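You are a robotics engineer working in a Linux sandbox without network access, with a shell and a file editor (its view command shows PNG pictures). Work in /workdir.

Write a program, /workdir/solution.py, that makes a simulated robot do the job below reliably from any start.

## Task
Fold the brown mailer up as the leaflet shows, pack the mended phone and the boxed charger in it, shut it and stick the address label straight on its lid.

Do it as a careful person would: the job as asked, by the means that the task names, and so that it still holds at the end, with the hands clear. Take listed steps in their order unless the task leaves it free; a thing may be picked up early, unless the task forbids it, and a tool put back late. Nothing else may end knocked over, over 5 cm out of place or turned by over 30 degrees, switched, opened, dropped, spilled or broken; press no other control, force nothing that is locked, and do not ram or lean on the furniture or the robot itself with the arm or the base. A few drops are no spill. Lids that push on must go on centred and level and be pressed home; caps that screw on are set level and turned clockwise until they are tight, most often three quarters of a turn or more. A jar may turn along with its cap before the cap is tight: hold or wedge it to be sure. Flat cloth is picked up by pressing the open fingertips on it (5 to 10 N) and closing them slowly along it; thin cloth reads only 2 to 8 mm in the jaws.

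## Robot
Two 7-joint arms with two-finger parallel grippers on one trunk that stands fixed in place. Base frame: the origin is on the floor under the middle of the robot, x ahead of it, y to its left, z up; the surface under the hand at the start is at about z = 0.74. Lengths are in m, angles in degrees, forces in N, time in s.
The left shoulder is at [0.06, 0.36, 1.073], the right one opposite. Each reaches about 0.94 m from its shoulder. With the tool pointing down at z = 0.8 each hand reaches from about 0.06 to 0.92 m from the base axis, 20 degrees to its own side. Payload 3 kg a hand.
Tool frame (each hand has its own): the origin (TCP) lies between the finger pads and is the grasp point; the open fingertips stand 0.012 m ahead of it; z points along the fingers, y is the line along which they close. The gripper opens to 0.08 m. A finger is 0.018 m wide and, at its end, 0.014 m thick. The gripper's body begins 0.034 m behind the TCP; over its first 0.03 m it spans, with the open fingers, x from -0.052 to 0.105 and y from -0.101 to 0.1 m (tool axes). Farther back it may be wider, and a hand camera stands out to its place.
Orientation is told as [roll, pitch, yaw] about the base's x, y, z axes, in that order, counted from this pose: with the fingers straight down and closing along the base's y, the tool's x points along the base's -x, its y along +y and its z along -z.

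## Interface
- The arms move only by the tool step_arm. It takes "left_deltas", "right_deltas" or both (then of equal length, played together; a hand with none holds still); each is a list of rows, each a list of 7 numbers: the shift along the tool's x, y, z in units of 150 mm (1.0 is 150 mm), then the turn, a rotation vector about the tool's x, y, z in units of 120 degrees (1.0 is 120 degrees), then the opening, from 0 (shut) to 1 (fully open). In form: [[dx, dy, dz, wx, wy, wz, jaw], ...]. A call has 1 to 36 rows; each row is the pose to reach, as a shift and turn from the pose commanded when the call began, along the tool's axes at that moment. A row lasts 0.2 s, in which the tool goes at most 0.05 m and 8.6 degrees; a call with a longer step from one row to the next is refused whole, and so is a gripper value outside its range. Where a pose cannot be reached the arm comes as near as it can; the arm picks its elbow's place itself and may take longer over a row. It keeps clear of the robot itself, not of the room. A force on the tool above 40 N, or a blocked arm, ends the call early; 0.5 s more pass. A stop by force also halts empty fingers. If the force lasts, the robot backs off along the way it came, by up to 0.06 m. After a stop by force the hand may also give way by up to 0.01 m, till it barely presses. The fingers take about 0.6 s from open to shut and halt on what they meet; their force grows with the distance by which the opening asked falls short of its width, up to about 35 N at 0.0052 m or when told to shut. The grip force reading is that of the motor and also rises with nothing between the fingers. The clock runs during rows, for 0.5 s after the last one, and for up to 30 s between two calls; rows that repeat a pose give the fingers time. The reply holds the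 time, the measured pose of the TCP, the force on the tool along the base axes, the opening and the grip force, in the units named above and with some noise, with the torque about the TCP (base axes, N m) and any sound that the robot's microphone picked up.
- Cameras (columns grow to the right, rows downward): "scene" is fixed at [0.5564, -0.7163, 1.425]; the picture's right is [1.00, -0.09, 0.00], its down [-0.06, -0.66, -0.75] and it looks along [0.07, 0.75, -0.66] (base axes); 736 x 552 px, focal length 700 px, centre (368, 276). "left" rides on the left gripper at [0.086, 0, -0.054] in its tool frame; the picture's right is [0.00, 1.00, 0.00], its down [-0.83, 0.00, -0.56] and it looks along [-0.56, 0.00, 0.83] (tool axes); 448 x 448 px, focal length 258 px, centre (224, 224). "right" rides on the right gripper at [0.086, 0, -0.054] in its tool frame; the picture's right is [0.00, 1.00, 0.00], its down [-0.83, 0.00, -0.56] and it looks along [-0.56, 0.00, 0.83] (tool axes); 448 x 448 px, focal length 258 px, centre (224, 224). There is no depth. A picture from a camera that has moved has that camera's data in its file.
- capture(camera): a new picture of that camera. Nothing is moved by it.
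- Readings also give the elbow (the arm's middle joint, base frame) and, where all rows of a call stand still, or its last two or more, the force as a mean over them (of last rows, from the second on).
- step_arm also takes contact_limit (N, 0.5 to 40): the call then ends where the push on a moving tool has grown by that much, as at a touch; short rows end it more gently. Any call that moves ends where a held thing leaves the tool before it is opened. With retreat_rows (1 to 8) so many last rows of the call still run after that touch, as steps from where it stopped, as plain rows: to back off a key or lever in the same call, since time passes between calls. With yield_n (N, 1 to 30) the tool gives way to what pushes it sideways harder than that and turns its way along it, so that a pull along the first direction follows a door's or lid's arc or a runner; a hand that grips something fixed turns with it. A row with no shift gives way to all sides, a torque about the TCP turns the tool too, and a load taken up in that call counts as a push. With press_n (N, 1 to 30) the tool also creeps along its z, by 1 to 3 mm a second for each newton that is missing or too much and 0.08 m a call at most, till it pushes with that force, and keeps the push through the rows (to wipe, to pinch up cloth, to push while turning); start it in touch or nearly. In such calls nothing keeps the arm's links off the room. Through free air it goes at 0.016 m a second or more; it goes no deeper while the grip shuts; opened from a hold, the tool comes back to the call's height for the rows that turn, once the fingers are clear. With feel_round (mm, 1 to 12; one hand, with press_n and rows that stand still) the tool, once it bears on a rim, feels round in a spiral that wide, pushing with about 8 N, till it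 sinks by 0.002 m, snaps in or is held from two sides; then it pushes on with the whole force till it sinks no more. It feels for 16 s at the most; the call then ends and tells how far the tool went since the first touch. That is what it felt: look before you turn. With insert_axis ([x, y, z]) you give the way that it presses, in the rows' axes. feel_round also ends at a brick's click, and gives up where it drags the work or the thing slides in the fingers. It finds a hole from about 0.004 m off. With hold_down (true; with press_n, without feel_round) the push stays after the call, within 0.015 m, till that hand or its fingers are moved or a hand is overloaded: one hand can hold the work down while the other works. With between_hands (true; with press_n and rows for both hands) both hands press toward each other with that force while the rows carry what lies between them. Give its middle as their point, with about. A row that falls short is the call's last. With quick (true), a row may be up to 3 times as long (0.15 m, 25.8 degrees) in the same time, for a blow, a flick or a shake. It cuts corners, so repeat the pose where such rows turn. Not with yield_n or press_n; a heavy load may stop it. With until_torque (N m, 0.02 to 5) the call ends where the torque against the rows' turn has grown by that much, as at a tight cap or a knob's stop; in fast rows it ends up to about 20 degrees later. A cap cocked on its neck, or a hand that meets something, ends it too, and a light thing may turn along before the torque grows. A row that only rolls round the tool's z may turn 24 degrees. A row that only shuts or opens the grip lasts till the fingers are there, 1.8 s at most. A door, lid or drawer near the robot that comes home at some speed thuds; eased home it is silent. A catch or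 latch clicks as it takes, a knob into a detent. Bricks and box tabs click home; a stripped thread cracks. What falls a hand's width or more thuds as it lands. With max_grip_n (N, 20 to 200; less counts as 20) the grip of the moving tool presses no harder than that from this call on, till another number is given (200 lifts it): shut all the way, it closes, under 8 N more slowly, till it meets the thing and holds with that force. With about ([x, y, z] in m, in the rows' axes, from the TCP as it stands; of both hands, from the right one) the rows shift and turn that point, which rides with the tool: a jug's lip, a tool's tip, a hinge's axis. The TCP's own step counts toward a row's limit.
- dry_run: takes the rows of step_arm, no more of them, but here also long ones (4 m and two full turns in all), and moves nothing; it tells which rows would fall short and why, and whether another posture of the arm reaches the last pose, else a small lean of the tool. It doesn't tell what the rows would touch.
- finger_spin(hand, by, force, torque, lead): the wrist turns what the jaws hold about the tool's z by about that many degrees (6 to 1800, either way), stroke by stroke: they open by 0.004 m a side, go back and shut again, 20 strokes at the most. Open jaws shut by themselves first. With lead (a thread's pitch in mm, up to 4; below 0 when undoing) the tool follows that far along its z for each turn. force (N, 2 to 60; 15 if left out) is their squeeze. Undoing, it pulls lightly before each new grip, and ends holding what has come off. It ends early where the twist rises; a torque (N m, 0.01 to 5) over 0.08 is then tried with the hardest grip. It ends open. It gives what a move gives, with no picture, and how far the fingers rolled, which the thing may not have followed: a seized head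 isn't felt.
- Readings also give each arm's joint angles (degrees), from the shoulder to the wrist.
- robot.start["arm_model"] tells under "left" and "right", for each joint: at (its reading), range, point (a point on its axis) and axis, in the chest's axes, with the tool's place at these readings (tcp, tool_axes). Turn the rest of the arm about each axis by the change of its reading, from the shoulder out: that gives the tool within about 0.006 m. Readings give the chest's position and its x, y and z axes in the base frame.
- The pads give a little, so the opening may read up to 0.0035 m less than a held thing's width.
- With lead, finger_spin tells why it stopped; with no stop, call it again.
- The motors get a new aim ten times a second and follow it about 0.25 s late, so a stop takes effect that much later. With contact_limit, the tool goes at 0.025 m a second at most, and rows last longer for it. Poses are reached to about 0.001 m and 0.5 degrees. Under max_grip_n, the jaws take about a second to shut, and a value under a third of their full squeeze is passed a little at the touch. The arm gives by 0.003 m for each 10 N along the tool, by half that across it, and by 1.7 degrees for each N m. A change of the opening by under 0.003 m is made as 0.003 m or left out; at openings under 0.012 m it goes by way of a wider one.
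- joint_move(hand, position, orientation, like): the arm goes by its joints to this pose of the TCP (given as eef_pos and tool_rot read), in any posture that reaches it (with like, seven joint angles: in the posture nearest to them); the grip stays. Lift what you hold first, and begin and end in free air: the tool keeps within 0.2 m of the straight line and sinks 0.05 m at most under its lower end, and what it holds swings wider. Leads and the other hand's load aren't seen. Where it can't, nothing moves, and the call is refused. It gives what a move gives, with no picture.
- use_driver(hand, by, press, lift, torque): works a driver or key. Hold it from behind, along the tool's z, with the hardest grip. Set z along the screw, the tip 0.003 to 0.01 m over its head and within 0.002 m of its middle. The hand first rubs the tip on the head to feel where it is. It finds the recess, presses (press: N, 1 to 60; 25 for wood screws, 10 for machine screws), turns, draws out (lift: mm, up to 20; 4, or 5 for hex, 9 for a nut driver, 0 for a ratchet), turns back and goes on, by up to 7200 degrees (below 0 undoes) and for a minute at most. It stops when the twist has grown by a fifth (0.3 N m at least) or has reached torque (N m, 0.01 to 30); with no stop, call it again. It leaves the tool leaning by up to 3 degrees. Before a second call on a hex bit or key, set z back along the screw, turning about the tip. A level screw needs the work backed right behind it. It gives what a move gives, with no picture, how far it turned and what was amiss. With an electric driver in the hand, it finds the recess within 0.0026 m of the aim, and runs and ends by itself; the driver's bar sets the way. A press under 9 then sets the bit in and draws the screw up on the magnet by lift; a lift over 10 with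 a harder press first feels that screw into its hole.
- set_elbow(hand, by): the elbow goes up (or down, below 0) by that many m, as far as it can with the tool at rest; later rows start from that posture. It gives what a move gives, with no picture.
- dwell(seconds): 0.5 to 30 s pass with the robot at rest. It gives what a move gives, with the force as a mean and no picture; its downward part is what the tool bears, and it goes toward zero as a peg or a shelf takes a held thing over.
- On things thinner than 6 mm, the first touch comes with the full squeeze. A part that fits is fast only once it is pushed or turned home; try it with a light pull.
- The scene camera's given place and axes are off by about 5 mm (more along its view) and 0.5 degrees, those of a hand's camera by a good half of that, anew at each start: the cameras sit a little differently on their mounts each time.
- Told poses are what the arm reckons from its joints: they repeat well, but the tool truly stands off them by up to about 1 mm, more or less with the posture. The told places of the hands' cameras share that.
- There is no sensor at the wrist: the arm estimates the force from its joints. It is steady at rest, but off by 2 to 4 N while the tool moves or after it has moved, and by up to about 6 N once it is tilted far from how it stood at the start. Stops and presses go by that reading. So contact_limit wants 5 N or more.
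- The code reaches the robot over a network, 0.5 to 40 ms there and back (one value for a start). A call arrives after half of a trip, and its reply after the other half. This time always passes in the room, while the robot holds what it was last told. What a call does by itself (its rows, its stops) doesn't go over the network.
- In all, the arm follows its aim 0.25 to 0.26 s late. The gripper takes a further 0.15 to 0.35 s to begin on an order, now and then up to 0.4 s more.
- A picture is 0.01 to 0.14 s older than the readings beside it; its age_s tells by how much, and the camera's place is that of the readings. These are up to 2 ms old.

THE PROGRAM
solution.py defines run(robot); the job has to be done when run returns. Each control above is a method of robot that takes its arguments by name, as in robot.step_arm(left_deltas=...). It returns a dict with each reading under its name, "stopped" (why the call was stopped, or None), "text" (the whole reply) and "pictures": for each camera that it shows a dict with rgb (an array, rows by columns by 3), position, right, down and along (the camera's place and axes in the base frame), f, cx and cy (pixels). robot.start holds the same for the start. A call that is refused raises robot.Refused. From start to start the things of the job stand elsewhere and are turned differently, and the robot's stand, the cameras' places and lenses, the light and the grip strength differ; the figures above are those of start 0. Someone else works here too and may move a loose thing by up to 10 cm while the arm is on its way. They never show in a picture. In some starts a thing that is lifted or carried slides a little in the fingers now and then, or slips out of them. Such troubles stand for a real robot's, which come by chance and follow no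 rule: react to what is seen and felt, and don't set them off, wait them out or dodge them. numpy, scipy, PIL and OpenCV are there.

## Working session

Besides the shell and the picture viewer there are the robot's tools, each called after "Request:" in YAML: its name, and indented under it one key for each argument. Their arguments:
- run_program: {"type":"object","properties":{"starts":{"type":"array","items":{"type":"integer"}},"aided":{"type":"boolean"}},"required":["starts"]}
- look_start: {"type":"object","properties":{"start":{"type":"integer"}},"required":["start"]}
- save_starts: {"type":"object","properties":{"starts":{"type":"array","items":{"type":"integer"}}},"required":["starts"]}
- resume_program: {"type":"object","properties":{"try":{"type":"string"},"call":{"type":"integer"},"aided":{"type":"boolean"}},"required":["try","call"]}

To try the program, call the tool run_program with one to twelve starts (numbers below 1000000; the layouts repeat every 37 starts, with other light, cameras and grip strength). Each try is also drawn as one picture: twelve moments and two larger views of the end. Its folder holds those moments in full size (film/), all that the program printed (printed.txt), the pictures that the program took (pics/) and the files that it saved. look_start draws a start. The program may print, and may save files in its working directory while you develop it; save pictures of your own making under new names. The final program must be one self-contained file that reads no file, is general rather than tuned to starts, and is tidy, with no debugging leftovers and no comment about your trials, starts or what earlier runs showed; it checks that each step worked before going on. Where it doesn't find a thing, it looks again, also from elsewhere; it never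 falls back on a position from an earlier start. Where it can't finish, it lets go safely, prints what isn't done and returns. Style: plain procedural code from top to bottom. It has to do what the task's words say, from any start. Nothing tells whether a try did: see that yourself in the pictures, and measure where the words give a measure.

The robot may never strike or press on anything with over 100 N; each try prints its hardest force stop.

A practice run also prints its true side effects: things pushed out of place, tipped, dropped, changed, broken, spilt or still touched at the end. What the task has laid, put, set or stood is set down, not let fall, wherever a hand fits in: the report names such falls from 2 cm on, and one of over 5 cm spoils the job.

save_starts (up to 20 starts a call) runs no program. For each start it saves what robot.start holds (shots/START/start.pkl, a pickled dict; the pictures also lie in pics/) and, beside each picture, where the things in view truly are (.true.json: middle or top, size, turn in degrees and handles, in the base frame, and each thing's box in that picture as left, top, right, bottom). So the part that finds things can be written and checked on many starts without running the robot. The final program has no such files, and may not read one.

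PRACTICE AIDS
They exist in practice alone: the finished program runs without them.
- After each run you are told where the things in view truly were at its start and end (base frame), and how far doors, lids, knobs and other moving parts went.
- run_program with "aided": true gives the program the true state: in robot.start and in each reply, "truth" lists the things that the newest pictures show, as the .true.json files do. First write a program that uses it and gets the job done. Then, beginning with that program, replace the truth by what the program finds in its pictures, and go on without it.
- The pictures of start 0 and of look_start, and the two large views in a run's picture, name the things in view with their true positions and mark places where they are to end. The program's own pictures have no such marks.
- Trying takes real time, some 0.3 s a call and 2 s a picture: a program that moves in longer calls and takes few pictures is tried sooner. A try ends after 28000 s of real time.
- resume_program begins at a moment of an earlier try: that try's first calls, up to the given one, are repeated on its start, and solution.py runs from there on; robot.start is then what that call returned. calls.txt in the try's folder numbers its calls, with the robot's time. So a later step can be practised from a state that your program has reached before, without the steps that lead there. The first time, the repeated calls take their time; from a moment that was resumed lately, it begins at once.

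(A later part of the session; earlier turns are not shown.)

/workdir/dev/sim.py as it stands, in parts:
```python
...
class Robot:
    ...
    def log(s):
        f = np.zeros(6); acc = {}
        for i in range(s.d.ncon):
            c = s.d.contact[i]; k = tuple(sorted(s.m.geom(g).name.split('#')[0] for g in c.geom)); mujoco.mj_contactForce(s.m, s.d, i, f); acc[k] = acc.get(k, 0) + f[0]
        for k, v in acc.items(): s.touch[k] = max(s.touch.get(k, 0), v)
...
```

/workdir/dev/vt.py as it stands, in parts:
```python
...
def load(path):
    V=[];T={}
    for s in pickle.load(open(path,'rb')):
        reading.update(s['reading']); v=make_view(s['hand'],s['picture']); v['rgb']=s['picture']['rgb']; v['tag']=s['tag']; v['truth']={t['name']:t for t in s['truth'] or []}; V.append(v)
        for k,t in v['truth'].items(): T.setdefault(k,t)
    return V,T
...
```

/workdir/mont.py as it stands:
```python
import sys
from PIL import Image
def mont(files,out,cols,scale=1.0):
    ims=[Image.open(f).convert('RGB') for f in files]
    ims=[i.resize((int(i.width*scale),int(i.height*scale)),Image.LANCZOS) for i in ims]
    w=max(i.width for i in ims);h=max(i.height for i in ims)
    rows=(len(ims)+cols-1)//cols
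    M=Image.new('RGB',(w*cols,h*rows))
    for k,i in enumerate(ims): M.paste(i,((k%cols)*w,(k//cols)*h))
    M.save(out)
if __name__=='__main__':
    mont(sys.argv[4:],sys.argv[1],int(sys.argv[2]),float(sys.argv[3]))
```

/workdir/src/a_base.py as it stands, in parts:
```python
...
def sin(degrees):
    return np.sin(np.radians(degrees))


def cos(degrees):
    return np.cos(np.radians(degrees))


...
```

Request:
run_program:
  starts: [2,0,7,28]
  aided: true

```text
start 2: the program ran to its end; ended at 863 s after 516 calls; force stops 1, the hardest at 45 N; side effects: parcel flap is still touched; parcel left dust is still touched; picture: runs/057_start2/film.png
truly, at the start (base frame, m): brown mailer middle [0.515, -0.114, 0.741], turned -87.0 degrees; mended phone middle [0.464, 0.164, 0.748], turned -140.0 degrees; brown mailer inside top [0.519, -0.114, 0.743], turned -87.0 degrees; boxed charger middle [0.675, 0.098, 0.749], turned -34.0 degrees; address label middle [0.684, -0.37, 0.815], turned -94.0 degrees; brown mailer right inner wall middle [0.524, -0.298, 0.741], turned to -0.0 degrees (shut 90.0, open 0.0); brown mailer right wall top middle [0.522, -0.266, 0.741], turned to -0.0 degrees (shut 90.0, open 0.0); brown mailer right outer wall middle [0.521, -0.234, 0.741], turned to -0.0 degrees (shut 90.0, open 0.0); label feeder middle [0.729, -0.374, 0.777], turned -94.0 degrees; brown mailer right back ear middle [0.599, -0.22, 0.741], turned to 0.0 degrees (shut 90.0, open 0.0); keypad middle [0.615, 0.37, 0.756], turned -90.0 degrees; brown mailer right front ear middle [0.441, -0.228, 0.741], turned to -0.0 degrees (shut 90.0, open 0.0); brown mailer right lid wing middle [0.68, -0.207, 0.741], turned to 0.0 degrees (shut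 90.0, open 0.0); brown mailer left lid wing middle [0.67, -0.006, 0.741], turned to 0.0 degrees (shut 90.0, open 0.0); brown mailer left inner wall middle [0.507, 0.07, 0.741], turned to -0.0 degrees (shut 90.0, open 0.0); brown mailer left back ear middle [0.589, -0.001, 0.741], turned to 0.0 degrees (shut 90.0, open 0.0)
truly, at the end (base frame, m): brown mailer middle [0.503, -0.016, 0.741], turned -91.0 degrees; mended phone middle [0.499, -0.015, 0.77], turned 180.0 degrees; boxed charger middle [0.498, -0.016, 0.752], turned 90.0 degrees; brown mailer left wall top middle [0.503, 0.072, 0.799], turned to 94.0 degrees (shut 90.0, open 0.0); brown mailer left front ear middle [0.474, 0.072, 0.769], turned to 89.4 degrees (shut 90.0, open 0.0); brown mailer tuck flap middle [0.492, -0.016, 0.873], turned to 103.8 degrees (shut 90.0, open 0.0); brown mailer left outer wall middle [0.503, 0.075, 0.771], turned to 89.5 degrees (shut 90.0, open 0.0); brown mailer left lid wing middle [0.516, 0.072, 0.837], turned to 66.4 degrees (shut 90.0, open 0.0); brown mailer left inner wall middle [0.503, 0.069, 0.771], turned to 85.9 degrees (shut 90.0, open 0.0); brown mailer right lid wing middle [0.515, -0.105, 0.837], turned to 62.2 degrees (shut 90.0, open 0.0); brown mailer lid middle [0.533, -0.016, 0.845], turned to 25.9 degrees (shut 90.0, open 0.0); brown mailer front wall middle [0.451, -0.015, 0.77], turned to 89.5 degrees (shut 90.0, open 0.0); brown mailer right wall top middle [0.502, -0.103, 0.799], turned to 93.4 degrees (shut 90.0, open 0.0); brown mailer right inner wall middle [0.502, -0.1, 0.771], turned to 85.9 degrees (shut 90.0, open 0.0); brown mailer right outer wall middle [0.502, -0.107, 0.771], turned to 89.5 degrees (shut 90.0, open 0.0); brown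 mailer back wall middle [0.554, -0.016, 0.771], turned to 89.6 degrees (shut 90.0, open 0.0)
truly, parts that move: brown mailer right inner wall turns from 90 (shut) to 0 (open) degrees: -0 at the start, -0 to 155 on the way, 85.9 at the end; brown mailer right wall top turns from 90 (shut) to 0 (open) degrees: -0 at the start, -0 to 93.4 on the way, 93.4 at the end; brown mailer right outer wall turns from 90 (shut) to 0 (open) degrees: -0 at the start, -0.2 to 90.5 on the way, 89.5 at the end; brown mailer right back ear turns from 90 (shut) to 0 (open) degrees: 0 at the start, 0 to 172 on the way, 89.4 at the end; brown mailer right front ear turns from 90 (shut) to 0 (open) degrees: -0 at the start, -78.8 to 172 on the way, 89.4 at the end; brown mailer right lid wing turns from 90 (shut) to 0 (open) degrees: 0 at the start, -1.4 to 111.8 on the way, 62.2 at the end; brown mailer left lid wing turns from 90 (shut) to 0 (open) degrees: 0 at the start, 0 to 112.7 on the way, 66.4 at the end; brown mailer left inner wall turns from 90 (shut) to 0 (open) degrees: -0 at the start, -0 to 154.9 on the way, 85.9 at the end
0@0 find the things
  find charger ERR [-2.7 -0.6  0.4]
  edge 354.0 goal [495. -20. -90.] err [-0.1 -0.4 -0.2]
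1@12 make room
  find phone ERR [ 0.4 -2.6  0.1]
2@53 fold the first back ear
  v rbea=88
3@77 slide the mailer to its place
4@90 fold the second back ear
  v lbea=88
5@114 lift the front wall
  v fwa=24
6@134 fold the front wall
  v fwa=94 lfea=-40 rfea=-40
7@151 fold the right front ear
  c fwa=84
  v rfea=94
8@171 fold the left front ear
  v lfea=94
9@191 raise the back wall
10@211 fold the right inner wall
  c bwa=43
  v rwto=12 riwa=92
11@237 raise the right outer wall
  v rowa=47
12@261 lock the right side
  c bwa=93
  @293 heard: click
  v rfea=89 rowa=90 rwto=89
13@302 fold the left inner wall
  c fwa=89 bwa=88
  v liwa=91
14@327 raise the left outer wall
  c ERR[-0.6 -1.4  1.1]
  v lwto=12
15@350 lock the left side
  c ERR[-0.2 -1.8  0.8]
  @365 heard: click
  v lfea=89 lowa=90 lwto=90
16@374 crease the left wing
  v lwi=61
17@394 crease the right wing
  v rwi=60
18@414 crease the tuck flap
  v tu=70
19@434 pack the charger
  c ERR[-2.8 -0.6  0.4] li=-61
20@455 pack the phone
  c ERR[-2.6 -0.1  0.3]
21@476 stand the lid up
  REFUSED joint_move left it found no way there; nothing moved
  v li=-2
22@497 shut the lid
  c ERR[-2.2  0.4  0.9] li=24(48) tu=110(66) lwi=69(90)
  STOP@510 l tcp[-107,-33,73] F[-2,-4,2] q[-51,70,74,137,-87,55,0]
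  STOP@510 r tcp[37,-40,159] F[-2,-1,4] q[-43,47,82,134,-63,56,-11]
Could not shut the lid: stopped in row 6 (right hand): the force on the tool passed its limit at 45 N (the readings are from after the stop); the commanded pose is now the measured one
   T lwto=94 lfea=89 tu=104 lowa=90 lwi=66 liwa=86 rwi=62 li=26 fwa=90 rwto=93 riwa=86 rowa=90 bwa=90
Not done: shut the lid, stick the label on, press the label down
real 859 s

start 0: the program ran to its end; ended at 65 s after 36 calls; force stops 0; side effects: none; picture: runs/057_start0/film.png
truly, at the start (base frame, m): brown mailer middle [0.581, -0.056, 0.741], turned -66.0 degrees; mended phone middle [0.752, 0.208, 0.748], turned 139.0 degrees; brown mailer inside top [0.584, -0.055, 0.743], turned -66.0 degrees; boxed charger middle [0.518, 0.295, 0.749], turned -17.0 degrees; address label middle [0.704, -0.329, 0.815], turned -78.0 degrees; brown mailer right wall top middle [0.642, -0.196, 0.741], turned to -0.0 degrees (shut 90.0, open 0.0); brown mailer right inner wall middle [0.655, -0.224, 0.741], turned to -0.0 degrees (shut 90.0, open 0.0); brown mailer right outer wall middle [0.629, -0.166, 0.741], turned to -0.0 degrees (shut 90.0, open 0.0); brown mailer right front ear middle [0.553, -0.189, 0.741], turned to -0.0 degrees (shut 90.0, open 0.0); label feeder middle [0.748, -0.32, 0.777], turned -78.0 degrees; brown mailer right back ear middle [0.697, -0.125, 0.741], turned to 0.0 degrees (shut 90.0, open 0.0); brown mailer front wall middle [0.507, -0.089, 0.741], turned to 0.0 degrees (shut 90.0, open 0.0); brown mailer right lid wing middle [0.767, -0.084, 0.741], turned to 0.0 degrees (shut 90.0, open 0.0); brown mailer back wall middle [0.655, -0.024, 0.741], turned to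 -0.0 degrees (shut 90.0, open 0.0); brown mailer left inner wall middle [0.506, 0.112, 0.741], turned to -0.0 degrees (shut 90.0, open 0.0); display module middle [0.51, 0.42, 0.754], turned 90.0 degrees
truly, at the end (base frame, m): brown mailer middle [0.581, -0.056, 0.741], turned -66.0 degrees; mended phone middle [0.754, 0.227, 0.748], turned 140.0 degrees; brown mailer inside top [0.584, -0.055, 0.743], turned -66.0 degrees; boxed charger middle [0.459, 0.248, 0.749], turned -14.0 degrees; address label middle [0.704, -0.329, 0.815], turned -78.0 degrees; brown mailer left inner wall middle [0.506, 0.112, 0.741], turned to -0.0 degrees (shut 90.0, open 0.0); keypad middle [0.665, 0.42, 0.756], turned -90.0 degrees; parts rest middle [0.61, 0.465, 0.746], turned -90.0 degrees; brown mailer left wall top middle [0.519, 0.083, 0.741], turned to -0.0 degrees (shut 90.0, open 0.0); brown mailer left back ear middle [0.609, 0.076, 0.741], turned to 0.0 degrees (shut 90.0, open 0.0); brown mailer left outer wall middle [0.532, 0.054, 0.741], turned to -0.0 degrees (shut 90.0, open 0.0); brown mailer left lid wing middle [0.686, 0.1, 0.741], turned to 0.0 degrees (shut 90.0, open 0.0); front shell middle [0.685, 0.512, 0.75], turned -90.0 degrees; brown mailer left front ear middle [0.464, 0.012, 0.741], turned to -0.0 degrees (shut 90.0, open 0.0); brown mailer back wall middle [0.655, -0.024, 0.741], turned to -0.0 degrees (shut 90.0, open 0.0); brown mailer lid middle [0.727, 0.008, 0.741], turned to -0.0 degrees (shut 90.0, open 0.0)
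truly, parts that move: brown mailer right wall top turns from 90 (shut) to 0 (open) degrees: -0 at the start, -0 to -0 on the way, -0 at the end; brown mailer right inner wall turns from 90 (shut) to 0 (open) degrees: -0 at the start, -0 to -0 on the way, -0 at the end; brown mailer right outer wall turns from 90 (shut) to 0 (open) degrees: -0 at the start, -0 to -0 on the way, -0 at the end; brown mailer right front ear turns from 90 (shut) to 0 (open) degrees: -0 at the start, -0 to -0 on the way, -0 at the end; brown mailer right back ear turns from 90 (shut) to 0 (open) degrees: 0 at the start, 0 to 0 on the way, 0 at the end; brown mailer front wall turns from 90 (shut) to 0 (open) degrees: 0 at the start, 0 to 0 on the way, 0 at the end; brown mailer right lid wing turns from 90 (shut) to 0 (open) degrees: 0 at the start, 0 to 0 on the way, 0 at the end; brown mailer back wall turns from 90 (shut) to 0 (open) degrees: -0 at the start, -0 to -0 on the way, -0 at the end
0@0 find the things
  NOT FOUND mat [610. 465. -90.]
  edge 406.0 goal [545.  10. -90.] err [ 0.9  0.1 -0.1]
1@12 make room
  REFUSED joint_move left it found no way there; nothing moved
Could not make room: the charger is not in the fingers
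   T 
Not done: make room, fold the first back ear, slide the mailer to its place, fold the second back ear, lift the front wall, fold the front wall, fold the right front ear, fold the left front ear, raise the back wall, fold the right inner wall, raise the right outer wall, lock the right side, fold the left inner wall, raise the left outer wall, lock the left side, crease the left wing, crease the right wing, crease the tuck flap, pack the charger, pack the phone, stand the lid up, shut the lid, stick the label on, press the label down
real 77 s

start 7: the program ran to its end; ended at 282 s after 162 calls; force stops 1, the hardest at 40 N; side effects: parcel front is still touched; parcel back is still touched; parcel lid is still touched; picture: runs/057_start7/film.png
truly, at the start (base frame, m): brown mailer middle [0.705, 0.112, 0.741], turned 114.0 degrees; mended phone middle [0.573, 0.376, 0.748], turned 95.0 degrees; brown mailer inside top [0.701, 0.111, 0.743], turned 114.0 degrees; boxed charger middle [0.523, 0.278, 0.749], turned 163.0 degrees; address label middle [0.763, -0.244, 0.815], turned -61.0 degrees; brown mailer left lid wing middle [0.6, -0.044, 0.741], turned to 0.0 degrees (shut 90.0, open 0.0); brown mailer left back ear middle [0.677, -0.02, 0.741], turned to 0.0 degrees (shut 90.0, open 0.0); brown mailer tuck flap middle [0.49, 0.017, 0.741], turned to -0.0 degrees (shut 90.0, open 0.0); brown mailer lid middle [0.559, 0.048, 0.741], turned to -0.0 degrees (shut 90.0, open 0.0); brown mailer back wall middle [0.631, 0.08, 0.741], turned to -0.0 degrees (shut 90.0, open 0.0); label feeder middle [0.803, -0.222, 0.777], turned -61.0 degrees; brown mailer left wall top middle [0.767, -0.027, 0.741], turned to -0.0 degrees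 (shut 90.0, open 0.0); brown mailer left inner wall middle [0.779, -0.056, 0.741], turned to -0.0 degrees (shut 90.0, open 0.0); brown mailer left outer wall middle [0.753, 0.003, 0.741], turned to -0.0 degrees (shut 90.0, open 0.0); display module middle [0.56, 0.47, 0.754], turned 90.0 degrees; earpiece middle [0.635, 0.47, 0.754], turned -90.0 degrees
truly, at the end (base frame, m): brown mailer middle [0.595, 0.082, 0.741], turned -86.0 degrees; mended phone middle [0.791, 0.299, 0.748], turned 70.0 degrees; brown mailer inside top [0.599, 0.083, 0.743], turned -86.0 degrees; boxed charger middle [0.847, 0.358, 0.749], turned -100.0 degrees; address label middle [0.763, -0.244, 0.815], turned -61.0 degrees; brown mailer front wall middle [0.568, 0.081, 0.757], turned to 148.3 degrees (shut 90.0, open 0.0); brown mailer back wall middle [0.675, 0.088, 0.741], turned to -0.0 degrees (shut 90.0, open 0.0); brown mailer left back ear middle [0.668, 0.176, 0.764], turned to 88.0 degrees (shut 90.0, open 0.0); brown mailer lid middle [0.754, 0.093, 0.741], turned to 0.0 degrees (shut 90.0, open 0.0); brown mailer right front ear middle [0.569, -0.027, 0.765], turned to -28.3 degrees (shut 90.0, open 0.0); brown mailer left lid wing middle [0.747, 0.194, 0.742], turned to 1.1 degrees (shut 90.0, open 0.0); brown mailer right outer wall middle [0.603, -0.037, 0.742], turned to 0.3 degrees (shut 90.0, open 0.0); brown mailer right back ear middle [0.68, 0.0, 0.764], turned to 87.8 degrees (shut 90.0, open 0.0); brown mailer tuck flap middle [0.829, 0.098, 0.742], turned to 0.0 degrees (shut 90.0, open 0.0); brown mailer left front ear middle [0.554, 0.187, 0.765], turned to -28.3 degrees (shut 90.0, open 0.0); brown mailer left outer wall middle [0.587, 0.202, 0.742], turned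 to 0.2 degrees (shut 90.0, open 0.0)
truly, parts that move: brown mailer left lid wing turns from 90 (shut) to 0 (open) degrees: 0 at the start, 0 to 1.1 on the way, 1.1 at the end; brown mailer left back ear turns from 90 (shut) to 0 (open) degrees: 0 at the start, 0 to 172 on the way, 88 at the end; brown mailer tuck flap turns from 90 (shut) to 0 (open) degrees: -0 at the start, -0 to -0 on the way, 0 at the end; brown mailer lid turns from 90 (shut) to 0 (open) degrees: -0 at the start, -0 to 0.3 on the way, 0 at the end; brown mailer back wall turns from 90 (shut) to 0 (open) degrees: -0 at the start, -0.1 to 0.5 on the way, -0 at the end; brown mailer left wall top turns from 90 (shut) to 0 (open) degrees: -0 at the start, -0 to 0.8 on the way, 0.7 at the end; brown mailer left inner wall turns from 90 (shut) to 0 (open) degrees: -0 at the start, -0 to -0 on the way, -0 at the end; brown mailer left outer wall turns from 90 (shut) to 0 (open) degrees: -0 at the start, -0.1 to 0.3 on the way, 0.2 at the end
0@0 find the things
  find charger ERR [-3.1  0.8  4.3]
  find mat ERR [ -4. -73.   0.]
  edge 450.0 goal [585.  80. -86.] err [-1.5  1.   0. ]
1@12 make room
  find phone ERR [-5.7  0.  -0.2]
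  find charger ERR [-0.2  2.5 -0.2]
  find charger ERR [-3.  1.  2.]
  v ERR[-1.7  1.2  0. ]
2@53 fold the first back ear
  c ERR[-1.8  1.3 -0.1]
  v rbea=88
3@77 slide the mailer to its place
  v ERR[-0.5  1.5  0. ]
4@103 fold the second back ear
  c ERR[-0.3  1.4  0.3]
  v lbea=88
5@127 lift the front wall
  v fwa=24
6@147 fold the front wall
  STOP@156 l tcp[-36,115,18] F[-1,-0,3] q[-31,71,54,96,-51,37,-48]
  STOP@156 r tcp[28,-19,38] F[0,-1,9] q[-11,69,61,97,-70,60,-19]
Could not fold the front wall: stopped in row 14 (left hand): the force on the tool passed its limit at 40 N (the readings are from after the stop); the commanded pose is now the measured one
   T fwa=148 lbea=88 rfea=-28 rbea=88 lfea=-28
Not done: fold the front wall, fold the right front ear, fold the left front ear, raise the back wall, fold the right inner wall, raise the right outer wall, lock the right side, fold the left inner wall, raise the left outer wall, lock the left side, crease the left wing, crease the right wing, crease the tuck flap, pack the charger, pack the phone, stand the lid up, shut the lid, stick the label on, press the label down
real 298 s

start 28: the program ran to its end; ended at 374 s after 227 calls; force stops 0; side effects: none; picture: runs/057_start28/film.png
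truly, at the start (base frame, m): brown mailer middle [0.487, -0.043, 0.741], turned 145.0 degrees; mended phone middle [0.451, 0.185, 0.748], turned 45.0 degrees; brown mailer inside top [0.484, -0.046, 0.743], turned 145.0 degrees; boxed charger middle [0.723, 0.081, 0.749], turned -137.0 degrees; address label middle [0.436, -0.397, 0.815], turned -102.0 degrees; label feeder middle [0.48, -0.406, 0.777], turned -102.0 degrees; brown mailer left lid wing middle [0.476, -0.231, 0.741], turned to 0.0 degrees (shut 90.0, open 0.0); brown mailer right front ear middle [0.443, 0.085, 0.741], turned to -0.0 degrees (shut 90.0, open 0.0); brown mailer front wall middle [0.533, 0.023, 0.741], turned to 0.0 degrees (shut 90.0, open 0.0); earpiece middle [0.535, 0.32, 0.754], turned -90.0 degrees; brown mailer left back ear middle [0.531, -0.171, 0.741], turned to 0.0 degrees (shut 90.0, open 0.0); display module middle [0.46, 0.32, 0.754], turned 90.0 degrees; brown mailer right outer wall middle [0.389, 0.027, 0.741], turned to -0.0 degrees (shut 90.0, open 0.0); keypad middle [0.615, 0.32, 0.756], turned -90.0 degrees; brown mailer tuck flap middle [0.351, -0.234, 0.741], turned to -0.0 degrees (shut 90.0, open 0.0); brown mailer right wall top middle [0.362, 0.045, 0.741], turned to -0.0 degrees (shut 90.0, open 0.0)
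truly, at the end (base frame, m): brown mailer middle [0.557, 0.006, 0.744], turned -83.0 degrees; mended phone middle [0.76, 0.209, 0.748], turned 48.0 degrees; brown mailer inside top [0.561, 0.007, 0.745], turned -83.0 degrees; boxed charger middle [0.846, 0.213, 0.749], turned -140.0 degrees; address label middle [0.436, -0.397, 0.815], turned -102.0 degrees; brown mailer right front ear middle [0.534, -0.083, 0.776], turned to 93.6 degrees (shut 90.0, open 0.0); brown mailer left front ear middle [0.514, 0.087, 0.776], turned to 94.3 degrees (shut 90.0, open 0.0); brown mailer left back ear middle [0.625, 0.103, 0.764], turned to 87.9 degrees (shut 90.0, open 0.0); brown mailer left wall top middle [0.539, 0.158, 0.744], turned to -0.2 degrees (shut 90.0, open 0.0); brown mailer left outer wall middle [0.543, 0.126, 0.744], turned to 0.0 degrees (shut 90.0, open 0.0); brown mailer right wall top middle [0.575, -0.145, 0.744], turned to 1.2 degrees (shut 90.0, open 0.0); brown mailer right outer wall middle [0.572, -0.113, 0.744], turned to -0.0 degrees (shut 90.0, open 0.0); brown mailer right back ear middle [0.646, -0.072, 0.764], turned to 87.9 degrees (shut 90.0, open 0.0); brown mailer left inner wall middle [0.535, 0.189, 0.744], turned to 0.2 degrees (shut 90.0, open 0.0); brown mailer right inner wall middle [0.579, -0.176, 0.744], turned to -0.0 degrees (shut 90.0, open 0.0); brown mailer front wall middle [0.502, 0.0, 0.774], turned to 78.7 degrees (shut 90.0, open 0.0)
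truly, parts that move: brown mailer left lid wing turns from 90 (shut) to 0 (open) degrees: 0 at the start, 0 to 1.3 on the way, 1.2 at the end; brown mailer right front ear turns from 90 (shut) to 0 (open) degrees: -0 at the start, -78.8 to 172 on the way, 93.6 at the end; brown mailer front wall turns from 90 (shut) to 0 (open) degrees: 0 at the start, 0 to 163.6 on the way, 78.7 at the end; brown mailer left back ear turns from 90 (shut) to 0 (open) degrees: 0 at the start, 0 to 172 on the way, 87.9 at the end; brown mailer right outer wall turns from 90 (shut) to 0 (open) degrees: -0 at the start, -0.1 to 0.5 on the way, -0 at the end; brown mailer tuck flap turns from 90 (shut) to 0 (open) degrees: -0 at the start, -0 to 0.1 on the way, 0.1 at the end; brown mailer right wall top turns from 90 (shut) to 0 (open) degrees: -0 at the start, -0 to 1.2 on the way, 1.2 at the end; brown mailer lid turns from 90 (shut) to 0 (open) degrees: -0 at the start, -0 to 0.3 on the way, 0.1 at the end
0@0 find the things
  edge 350.0 goal [555.   5. -86.] err [-2.3 -0.1 -0.2]
1@12 make room
  v ERR[-2.7  0.  -0.1]
2@53 fold the first back ear
  c ERR[-3.  -0.1 -0. ]
  v ERR[-2.6 -0.5 -0.4] lbea=88
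3@77 slide the mailer to its place
4@103 fold the second back ear
  v rbea=88
5@127 lift the front wall
  v fwa=25
6@147 fold the front wall
  v fwa=94 lfea=-40 rfea=-40
7@164 fold the right front ear
  c ERR[-0.3  1.5 -0.7] fwa=84
  v rfea=94
8@184 fold the left front ear
  v lfea=94
9@204 raise the back wall
  v tilt2 fwa=79
Could not raise the back wall: back wall rests at 0 degrees
   T rfea=94 lfea=94 lbea=88 rbea=88 fwa=79
Not done: raise the back wall, fold the right inner wall, raise the right outer wall, lock the right side, fold the left inner wall, raise the left outer wall, lock the left side, crease the left wing, crease the right wing, crease the tuck flap, pack the charger, pack the phone, stand the lid up, shut the lid, stick the label on, press the label down
real 403 s
```

```bash
cd /workdir && cat > lg.py <<'E'
#!/usr/bin/env python3
"""lg.py run start from to : calls in the mailer's frame"""
import sys,glob,pickle,numpy as np
d=glob.glob(f'/workdir/runs/{sys.argv[1]}_start{sys.argv[2]}')[0]
S,L,C=pickle.load(open(d+'/log.pkl','rb'))
a,b=int(sys.argv[3]),int(sys.argv[4]); hands=sys.argv[5] if len(sys.argv)>5 else 'lr'
fr=[l['frame'] for l in L if l['n']<=a+12 and l['frame'] is not None][-1]
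c,s=np.cos(np.radians(fr[2])),np.sin(np.radians(fr[2])); A=np.array([[c,-s,0],[s,c,0],[0,0,1]]); O=np.array([fr[0],fr[1],740])
I=lambda v:','.join(f'{x:.0f}' for x in v)
print('frame',fr.round(1))
for n,k,r in C:
    if a<=n<=b: print(n,k[:5],f"{r['clock']:.0f}",*[f"{h[0]}[{I((np.array(r[h+'_eef_pos'])*1000-O)@A)}] F[{I(np.array(r[h+'_wrist_force'])@A)}] g{r[h+'_finger_gap']*1000:.0f}" for h in('left','right') if h[0] in hands],(r['stopped'] or '')[:30])
E
chmod +x lg.py; ./lg.py 057 7 148 157; ./lg.py 057 2 135 146; ./lg.py 057 28 205 225; ./lg.py 057 0 13 36 l; ls runs/057_start0/pics runs/057_start28/pics | grep png | tr '\n' ' '
```

```text
frame [587.2  81.8 274. ]
148 joint 262 l[-34,111,160] F[0,0,0] g80 r[136,-23,292] F[-0,1,-1] g79 
149 step_ 265 l[-35,111,23] F[1,-1,1] g80 r[136,-23,292] F[-0,0,-1] g79 
150 step_ 268 l[-35,112,18] F[1,-0,1] g80 r[136,-23,292] F[-0,-0,-1] g79 stopped in row 11 (left hand):
151 step_ 269 l[-35,112,17] F[-3,-9,25] g80 r[135,-23,293] F[-0,0,-1] g79 
153 joint 270 l[-35,112,17] F[-3,-9,26] g80 r[30,-132,160] F[1,-0,-0] g79 
154 step_ 273 l[-35,112,17] F[-2,-9,25] g80 r[30,-132,22] F[1,-0,-0] g0 
155 step_ 278 l[-35,114,18] F[-2,-4,24] g80 r[30,-28,46] F[3,-8,3] g0 
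156 step_ 282 l[-36,115,18] F[-1,-0,3] g80 r[28,-19,38] F[0,-1,9] g0 stopped in row 14 (left hand):
frame [495.3 -21.8 270.8]
135 joint 216 l[-34,112,160] F[-2,-2,0] g80 r[139,-16,292] F[-2,-1,-1] g80 
136 step_ 218 l[-34,112,24] F[-1,-0,0] g80 r[138,-16,292] F[-0,-0,-1] g80 
137 step_ 221 l[-34,112,18] F[-1,-1,2] g80 r[138,-16,292] F[-0,-0,-1] g80 stopped in row 10 (left hand):
138 step_ 222 l[-34,112,18] F[-5,-6,24] g80 r[138,-16,292] F[-0,-0,-1] g80 
140 joint 224 l[-34,112,18] F[-4,-6,24] g80 r[30,-132,160] F[1,-0,-0] g80 
141 step_ 226 l[-34,112,18] F[-4,-6,25] g80 r[30,-131,22] F[-1,-1,1] g0 
142 step_ 232 l[-34,113,17] F[-4,-3,24] g80 r[31,-28,46] F[2,-11,4] g0 
143 step_ 239 l[-35,114,17] F[-3,-1,26] g80 r[30,-17,25] F[7,-11,26] g0 
144 step_ 241 l[-35,114,17] F[-3,-2,26] g80 r[30,-88,46] F[-0,0,0] g0 
145 step_ 243 l[-34,111,148] F[-2,-1,-1] g80 r[30,-88,45] F[-1,-1,-1] g0 
146 step_ 244 l[-35,112,148] F[-1,-1,-1] g80 r[30,-87,149] F[-0,0,-3] g0 
frame [562.2   5.3 274.8]
205 joint 339 l[-141,-0,292] F[2,-1,-1] g80 r[136,0,160] F[-0,1,-0] g80 
206 step_ 341 l[-141,-0,292] F[1,-1,1] g80 r[137,-0,23] F[0,-0,0] g66 
207 step_ 344 l[-141,-0,292] F[1,-0,2] g80 r[137,0,18] F[0,1,0] g66 stopped in row 11 (right hand)
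208 step_ 346 l[-141,-1,292] F[1,-1,1] g80 r[137,0,17] F[4,-5,24] g66 
210 joint 348 l[-133,110,160] F[2,-2,-2] g80 r[137,0,17] F[3,-4,22] g66 
211 step_ 350 l[-134,110,57] F[3,-0,1] g80 r[137,0,17] F[4,-4,22] g66 
212 step_ 351 l[-134,103,52] F[2,3,2] g80 r[137,0,17] F[4,-4,21] g66 
213 step_ 354 l[-134,52,73] F[2,1,-2] g80 r[136,0,17] F[2,-3,22] g66 
214 step_ 358 l[-134,19,18] F[3,15,21] g80 r[136,0,17] F[-0,-1,23] g66 
215 step_ 359 l[-134,18,18] F[1,12,18] g80 r[136,0,17] F[0,-1,23] g66 
216 dwell 363 l[-134,18,18] F[1,12,18] g80 r[136,0,17] F[0,-1,23] g66 
217 step_ 365 l[-133,66,81] F[2,-2,-1] g80 r[136,0,17] F[0,-2,23] g66 
218 step_ 367 l[-132,67,191] F[2,-1,-2] g80 r[136,0,17] F[-0,-2,23] g66 
219 step_ 368 l[-132,67,191] F[1,0,-1] g80 r[136,-1,190] F[-1,1,-1] g66 
220 joint 371 l[-142,0,291] F[2,-0,-0] g80 r[136,-1,190] F[-1,1,-0] g66 
221 joint 372 l[-142,-0,291] F[2,-1,-2] g80 r[136,-24,292] F[-0,1,-1] g66 
222 step_ 374 l[-141,0,291] F[2,-1,-2] g80 r[135,-24,292] F[-0,1,-1] g80 
frame [581.9 -55.9 293.9]
13 joint 33 l[-145,46,292] F[-0,2,2] g80 
14 joint 36 l[-174,262,200] F[1,0,0] g80 
15 step_ 38 l[-175,261,90] F[1,1,-1] g80 
17 step_ 40 l[-173,264,42] F[1,2,-0] g64 
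18 step_ 42 l[-172,264,20] F[-1,2,1] g64 
19 step_ 44 l[-172,264,20] F[-1,2,1] g50 
20 step_ 45 l[-173,264,50] F[0,2,-1] g50 
21 step_ 46 l[-190,274,50] F[1,2,-1] g50 
22 step_ 47 l[-189,273,34] F[0,2,-0] g50 
23 step_ 51 l[-189,274,20] F[1,2,1] g50 stopped in row 18 (left hand):
24 step_ 53 l[-190,273,20] F[1,1,2] g62 
25 step_ 55 l[-190,273,120] F[0,3,1] g62 
26 joint 56 l[-190,273,120] F[1,3,1] g62 
27 step_ 57 l[-190,273,199] F[1,2,-0] g62 
29 step_ 60 l[-344,82,92] F[1,1,-0] g80 
31 step_ 62 l[-346,85,44] F[1,4,-0] g67 
32 step_ 64 l[-345,85,22] F[-0,2,-0] g67 
33 step_ 65 l[-345,85,22] F[-0,2,-0] g0 
000_left.png 000_right.png 000_scene.png 004_left.png 005_right.png 007_left.png 010_left.png 012_right.png 015_right.png 021_left.png 038_left.png 043_scene.png 044_left.png 045_right.png 000_left.png 000_right.png 000_scene.png 004_left.png 005_right.png 007_left.png 010_left.png 012_right.png 015_right.png 020_left.png 038_left.png 057_left.png 058_right.png 062_left.png 063_right.png 067_left.png 068_right.png 074_right.png 096_left.png 097_right.png 112_left.png 113_right.png 127_left.png 128_right.png 134_right.png 154_left.png 155_right.png 161_right.png 176_left.png 177_right.png 183_right.png 196_left.png 197_right.png 202_right.png 217_left.png 218_right.png 224_left.png 239_left.png 240_right.png 246_left.png 261_left.png 262_right.png 263_scene.png 264_left.png 265_right.png 
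```

```bash
cd /workdir && python3 mont.py view/a.png 4 0.8 runs/057_start0/pics/{004_left,021_left,038_left,044_left}.png runs/057_start28/pics/{246_left,261_left,262_right,263_scene}.png
```

```text
(no output)
```

View /workdir/view/a.png

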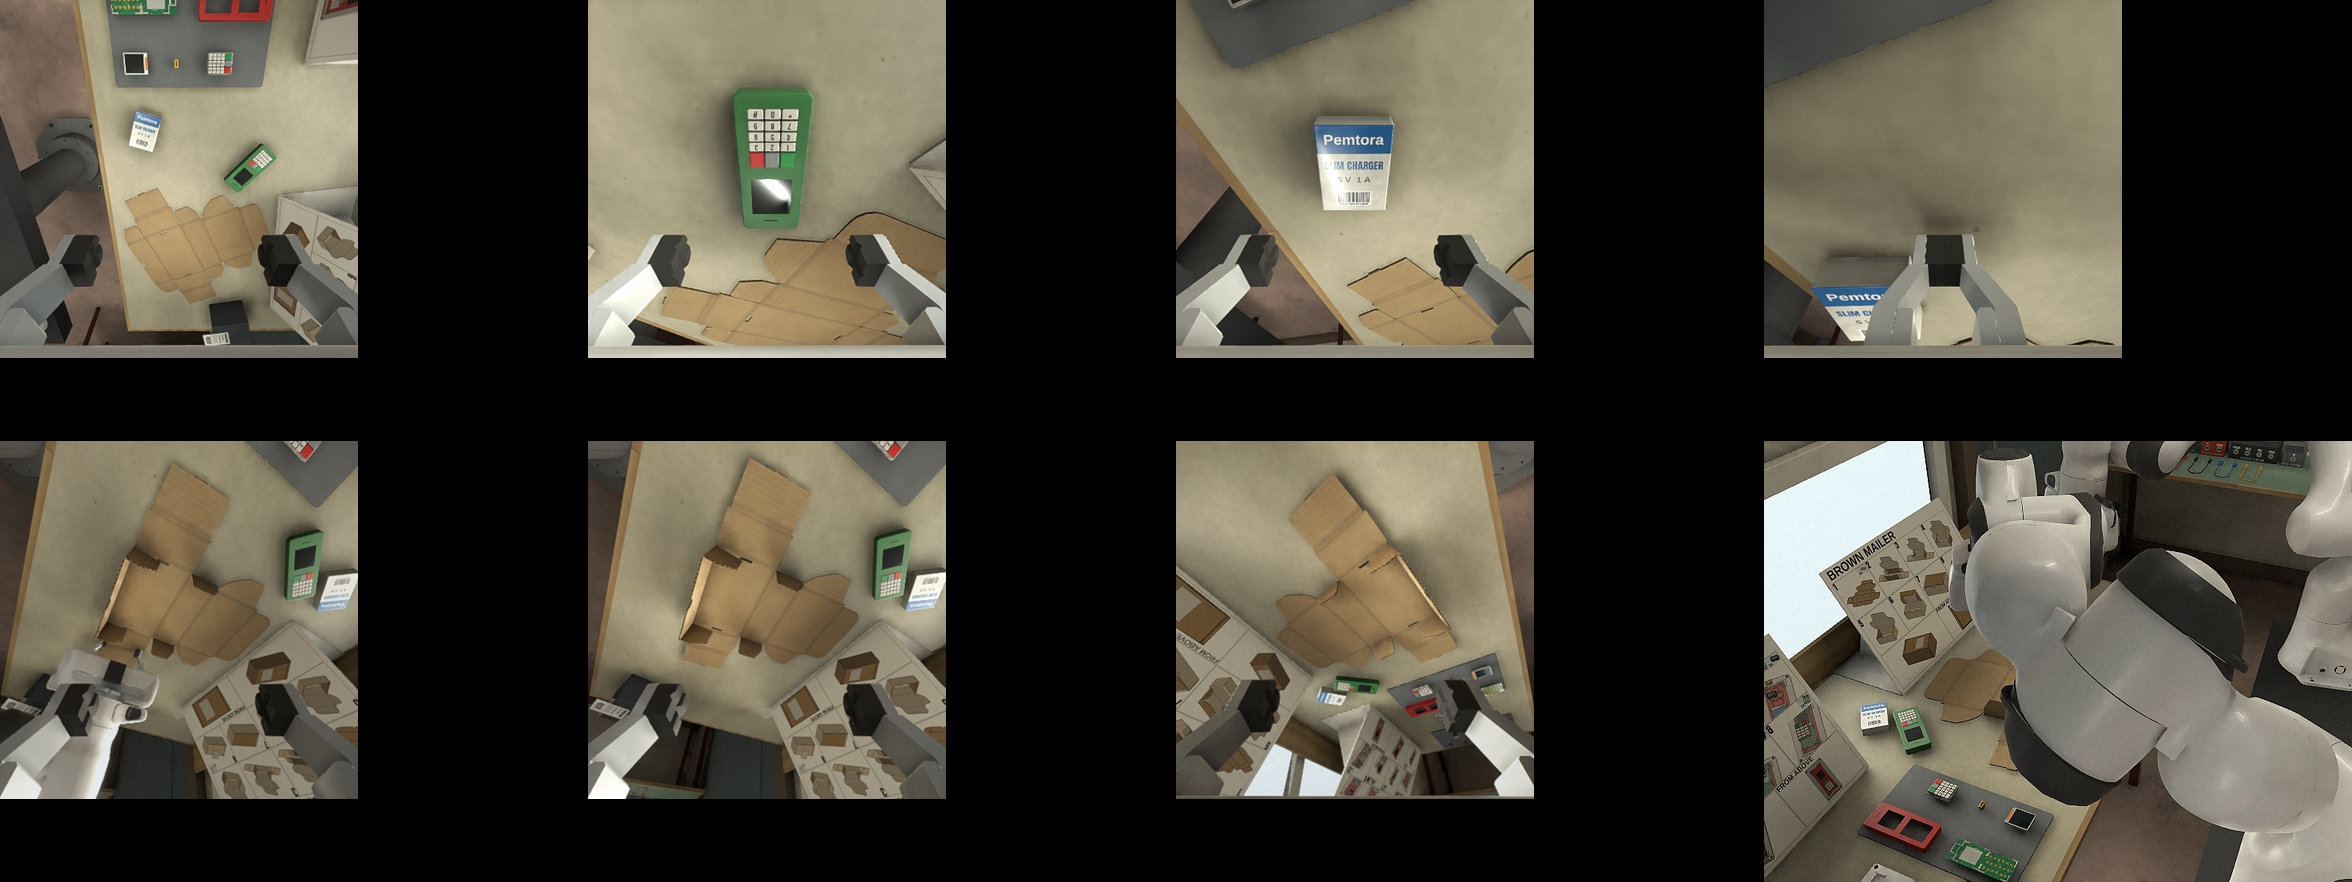

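```bash
cd /workdir && cat dev/arm.py | head -30; python3 - <<'E'
import pickle,numpy as np
S,L,C=pickle.load(open('runs/057_start7/log.pkl','rb'))
for n,k,r in C:
    if n in(155,156): print(r['text'][:1100]); print()
E
./lg.py 057 2 476 512; sed -n '/def guide_wings_in/,/^def /p' dev/lid.py; sed -n 20,27p dev/sim.py
```

```text
import numpy as np, pickle
from scipy.spatial.transform import Rotation as Rot
from scipy.optimize import least_squares
M=pickle.load(open('/workdir/shots/2/start.pkl','rb'))['arm_model']
C=np.array([0,0,1.073])
def fk(h,q):
    m=M[h]; R=np.eye(3); t=np.zeros(3); pts=[]
    for a,p,ax,x in zip(m['at'],m['point'],m['axis'],q):
        p=np.array(p); pts.append(R@p+t+C); r=Rot.from_rotvec(np.array(ax)*np.radians(x-a)).as_matrix()
        t=t+R@(p-r@p); R=R@r
    return R@np.array(m['tcp'])+t+C, R@np.array(m['tool_axes']).T, np.array(pts)
def swivel(h,q):
    P=fk(h,q)[2]; s,e,w=P[0],P[3],P[4]; u=(w-s)/np.linalg.norm(w-s); up=np.array([0,0,1.])-u*u[2]; up/=np.linalg.norm(up); v=e-s
    return np.degrees(np.arctan2(v@np.cross(u,up),v@up))*(1 if h=='right' else -1)
def ik(h,p,R,sw,q0):
    def f(q):
        a,b,_=fk(h,q); return np.r_[(a-p)*1000,Rot.from_matrix(b@R.T).as_rotvec(degrees=True),swivel(h,q)-sw]
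    r=least_squares(f,q0); return r.x,r.cost
clock: 278.2
left_eef_pos: [0.698, 0.1249, 0.7575]
left_tool_rot: [0.1, -22.2, -86.1]
left_wrist_force: [-4.5, 1.4, 24.5]
left_still pressing with: 25
left_ft_torque: [0.11, 0.26, -0.07]
left_finger_gap: 0.08
left_finger_force: 0.4
left_joint angles: [-31.3, 71.3, 54.3, 96.1, -51.2, 37.2, -47.7]
left_elbow: [0.364, 0.4661, 1.129]
right_eef_pos: [0.5615, 0.0504, 0.7861]
right_tool_rot: [0.3, -0.2, 94.0]
right_wrist_force: [-7.5, -3.7, 3.1]
right_ft_torque: [-0.01, -0.1, 0.0]
right_finger_gap: 0.0
right_finger_force: 15.3
right_joint angles: [-12.2, 68.4, 62.1, 98.1, -69.3, 61.0, -19.0]
right_elbow: [0.3769, -0.354, 1.1531]
right joints allow a turn about the tool's z of: [90.0, -190.0]
chest position: [-0.0008, -0.0001, 1.0731]
chest axes: [[1.0, 0.0, 0.0009], [0.0, 1.0, 0.0001], [-0.0009, -0.0001, 1.0]]

clock: 281.5
left_eef_pos: [0.6996, 0.1258, 0.7578]
left_tool_rot: [0.1, -22.0, -86.1]
left_wrist_force: [-0.1, 0.7, 2.8]
left_ft_torque: [0.08, 0.14, -0.04]
left_finger_gap: 0.0798
left_finger_force: 0.1
left_joint angles: [-31.2, 71.2, 54.3, 95.9, -51.0, 37.4, -47.8]
left_elbow: [0.364, 0.4661, 1.129]
right_eef_pos: [0.5702, 0.0525, 0.7779]
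right_tool_rot: [-0.6, -0.4, 94.0]
right_wrist_force: [-1.1, -0.3, 8.6]
right_ft_torque: [0.07, -0.18, -0.01]
right_finger_gap: 0.0
right_finger_force: 14.7
right_joint angles: [-11.0, 68.9, 60.6, 96.6, -70.0, 59.7, -19.2]
right_elbow: [0.3768, -0.3481, 1.149]
right joints allow a turn about the tool's z of: [200.0, -190.0]
chest position: [-0.0002, 0.0, 1.0731]
chest axes: [[1.0, 0.0001, 0.0002], [-0.0001, 1.0, 0.0], [-0.0002, 0.0, 1.0]]
stops so far: 1, the hardest at 40 N
stopped in row 14 (left hand): the force on the tool passed its limit at 40 N (the readings are from after the stop); the commanded pose is now the measured one

frame [494.8 -14.6 270.6]
477 joint 802 l[-134,-41,160] F[0,-3,1] g80 r[138,-16,292] F[-0,1,-1] g80 
478 step_ 804 l[-134,-41,82] F[-0,-2,-0] g80 r[138,-16,292] F[-2,-0,-1] g80 
479 step_ 807 l[-134,-41,76] F[0,-2,2] g80 r[138,-16,292] F[-2,-0,-1] g80 stopped in row 11 (left hand):
480 step_ 808 l[-133,-41,74] F[-0,-1,20] g80 r[138,-17,292] F[-2,-0,-2] g80 
482 joint 810 l[-133,-41,74] F[-2,-2,21] g79 r[24,125,240] F[1,0,-1] g80 
483 step_ 812 l[-133,-41,74] F[-2,-2,21] g79 r[24,125,182] F[-0,0,0] g36 
484 step_ 814 l[-133,-41,74] F[-1,-2,23] g80 r[25,132,147] F[-1,0,1] g36 
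485 step_ 815 l[-133,-41,74] F[-2,-2,23] g80 r[25,132,147] F[-0,1,1] g3 
486 step_ 822 l[-133,-41,74] F[-1,-1,22] g80 r[24,-14,166] F[-1,2,3] g3 
487 step_ 825 l[-133,-41,74] F[-2,-2,22] g79 r[24,11,174] F[-2,-1,0] g3 
488 step_ 826 l[-133,-41,74] F[-1,-2,22] g80 r[24,11,173] F[-2,0,-2] g36 
489 step_ 828 l[-133,-41,74] F[-2,-1,22] g80 r[25,-35,192] F[-4,1,-3] g36 
490 step_ 829 l[-129,-40,233] F[-2,-3,-0] g80 r[25,-35,192] F[-3,1,-4] g36 
491 step_ 830 l[-129,-40,233] F[-1,-3,-0] g80 r[25,-35,239] F[-3,0,-4] g36 
493 step_ 833 l[-140,-10,291] F[-1,-2,1] g80 r[25,-35,239] F[-2,-0,-3] g36 
494 joint 836 l[-140,-10,291] F[-1,-1,1] g80 r[138,-14,292] F[-0,0,-1] g36 
495 step_ 837 l[-140,-11,291] F[-1,-1,1] g80 r[138,-13,292] F[-2,1,-1] g80 
498 joint 839 l[-148,19,230] F[-1,-2,-1] g80 r[138,-13,292] F[-0,0,-1] g80 
499 step_ 841 l[-148,19,119] F[1,-3,3] g0 r[138,-13,292] F[-0,-0,-0] g80 
500 joint 842 l[-148,19,119] F[-0,-1,2] g0 r[149,18,230] F[0,1,2] g80 
501 step_ 845 l[-148,19,119] F[-0,-1,2] g0 r[149,17,118] F[-1,2,1] g0 
502 step_ 847 l[-90,19,118] F[-3,-2,1] g0 r[91,17,118] F[2,2,-2] g0 
503 step_ 853 l[-105,-33,74] F[-3,-3,5] g0 r[107,-36,74] F[-0,1,1] g0 
504 step_ 856 l[-105,-33,74] F[-1,-2,4] g0 r[162,-35,170] F[-1,0,-1] g0 
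505 step_ 857 l[-105,-33,74] F[-0,-2,3] g0 r[161,-35,200] F[-1,-0,-1] g0 
506 joint 858 l[-105,-33,74] F[-0,-2,3] g0 r[139,-14,292] F[1,-1,-2] g0 
507 step_ 859 l[-105,-33,74] F[-1,-2,3] g0 r[139,-15,292] F[-0,-0,-2] g80 
509 joint 861 l[-105,-33,73] F[1,-2,2] g0 r[41,-40,190] F[-1,1,-1] g80 
510 step_ 862 l[-105,-34,73] F[-2,-4,2] g0 r[38,-40,159] F[-2,-1,4] g80 stopped in row 6 (right hand):
def guide_wings_in():
    def both(*way, **options):
        move({side: [at(side, point, -7, (lean, -7), (-9, 0)) for *point, lean in way] for side in NAME}, **options)
    for side in NAME:
        travel(side, at(side, (135, 20, 112), -7, (28, -7), (-9, 0)), 230)
    both((108, 20, 112, 28), (77, 20, 112, 28), step=8)
    state('in', 'li ll rl tf')
    both((77, 10, 97, 28), step=3)
    state('20', 'li ll rl tf')
    both((77, -4, 87, 28), (77, -15, 75, 28), step=3)
    state('40', 'li ll rl tf')
    both((95, -23, 72, 10), (95, -32, 63, 10), step=3)
    state('52', 'li ll rl tf')
    go(RIGHT, *[at(RIGHT, point, -7, (10, -7), (-9, 0)) for point in ((100, -32, 80), (150, -32, 160))], step=12)
    state('rest', 'li ll rl tf')


def tuck_in(side):
    PAN[n + ' lid wing'] = ('lid', (s * 79.5, 111), (0, -s, 0), 91, m([(79.5, 111), (100, 120), (117, 138), (128, 153), (128, 183), (79.5, 202)]))
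def box(x0, x1, y0, y1, z0, z1): return [(x, y, z) for x in (x0, x1) for y in (y0, y1) for z in (z0, z1)]
def cyl(r, z0, z1, cx=0, cy=0): return [(cx + r * np.cos(a), cy + r * np.sin(a), z) for a in np.arange(12) * np.pi / 6 for z in (z0, z1)]
CAM = [tuple(np.array([86, 0, -54]) + Rot.from_euler('y', -34, degrees=True).apply(p)) for p in box(-18, 18, -18, 18, -24, 4)]
HAND = {'body': box(-19, 19, -97, 97, -34, -36) + box(-26, 26, -101, 101, -42, -60) + box(-31, 31, -85, 85, -70, -100) + box(-20, 20, -102, 102, -60, -100),
        'sensor': box(-52, -30, -18, 18, -80, -40), 'camera': CAM, 'stalk': [(x, y, z + d) for x, z in ((28, -98), (90, -66)) for y in (-6, 6) for d in (-6, 6)],
        'link7': cyl(44, -100, -250), 'knob': box(-20, 20, 0, 90, -112, -150)}
FING = {'pad': box(-9, 9, 0, 13, -7, 12), 'slant': [(x, y, z) for x in (-9, 9) for y, z in ((6, -7), (13, -7), (15, -23), (24, -23))], 'mount': box(-10, 10, 10, 24, -34, -23)}
```

```bash
cd /workdir && cat dev/vt.py; cat runs/057_start0/pics/004_left.json | head -c 600
```

```text
"""offline vision tests"""
import pickle,sys,time,glob
for f in ('a_base','b_motion','c_vision','d_find','e_look'): exec(compile(open(f'/workdir/src/{f}.py').read(),f,'exec'))
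np.set_printoptions(precision=2,suppress=True,linewidth=200)
def measured(hand):
    return np.array(reading[NAME[hand] + '_eef_pos']) * 1000, Rotation.from_euler('xyz', reading[NAME[hand] + '_tool_rot'], degrees=True).as_matrix() @ DOWN
def gap(hand): return reading[NAME[hand] + '_finger_gap'] * 1000
for h in NAME: mount[h]=np.zeros(6)
def load(path):
    V=[];T={}
    for s in pickle.load(open(path,'rb')):
        reading.update(s['reading']); v=make_view(s['hand'],s['picture']); v['rgb']=s['picture']['rgb']; v['tag']=s['tag']; v['truth']={t['name']:t for t in s['truth'] or []}; V.append(v)
        for k,t in v['truth'].items(): T.setdefault(k,t)
    return V,T
def start_views(n):
    sys.path.insert(0,'/workdir/dev'); from maps import things
    S=pickle.load(open(f'/workdir/shots/{n}/start.pkl','rb')); reading.update(S); V=[make_view(h,S['pictures'][NAME[h]]) for h in NAME]
    for v in V: v['rgb']=S['pictures'][NAME[v['hand']]]['rgb']
    return V,things(n)
def tp(t): return vec(t['centre'][0]*1000,t['centre'][1]*1000,t['yaw'])
def draw(v,outl,k=1,col=(0,255,255)):
    im=cv2.resize(v['rgb'],None,fx=k,fy=k,interpolation=cv2.INTER_CUBIC); hd=cv2.resize(v['hidden'],None,fx=k,fy=k)>0; im[hd]=im[hd]*.6+(80,0,0)
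    for o in outl: cv2.polylines(im,[cv2.convexHull(np.int32(((o+.5)*k-.5)*16))],1,col,1,cv2.LINE_AA,4)
    return im
def sheet(ims,cols):
    ims=list(ims)+[ims[0]*0]*(-len(ims)%cols); cv2.imwrite('/workdir/view/a.png',np.vstack([np.hstack(ims[i:i+cols]) for i in range(0,len(ims),cols)])[...,::-1])
if __name__=='__main__': exec(sys.argv[1])
{"position": [0.5905, 0.3851, 1.1905], "right": [1.0, -0.0035, -0.001], "down": [-0.0028, -0.9106, 0.4133], "along": [-0.0024, -0.4133, -0.9106], "f": 258.3, "cx": 224.0, "cy": 224.0, "age_s": 0.094}
```

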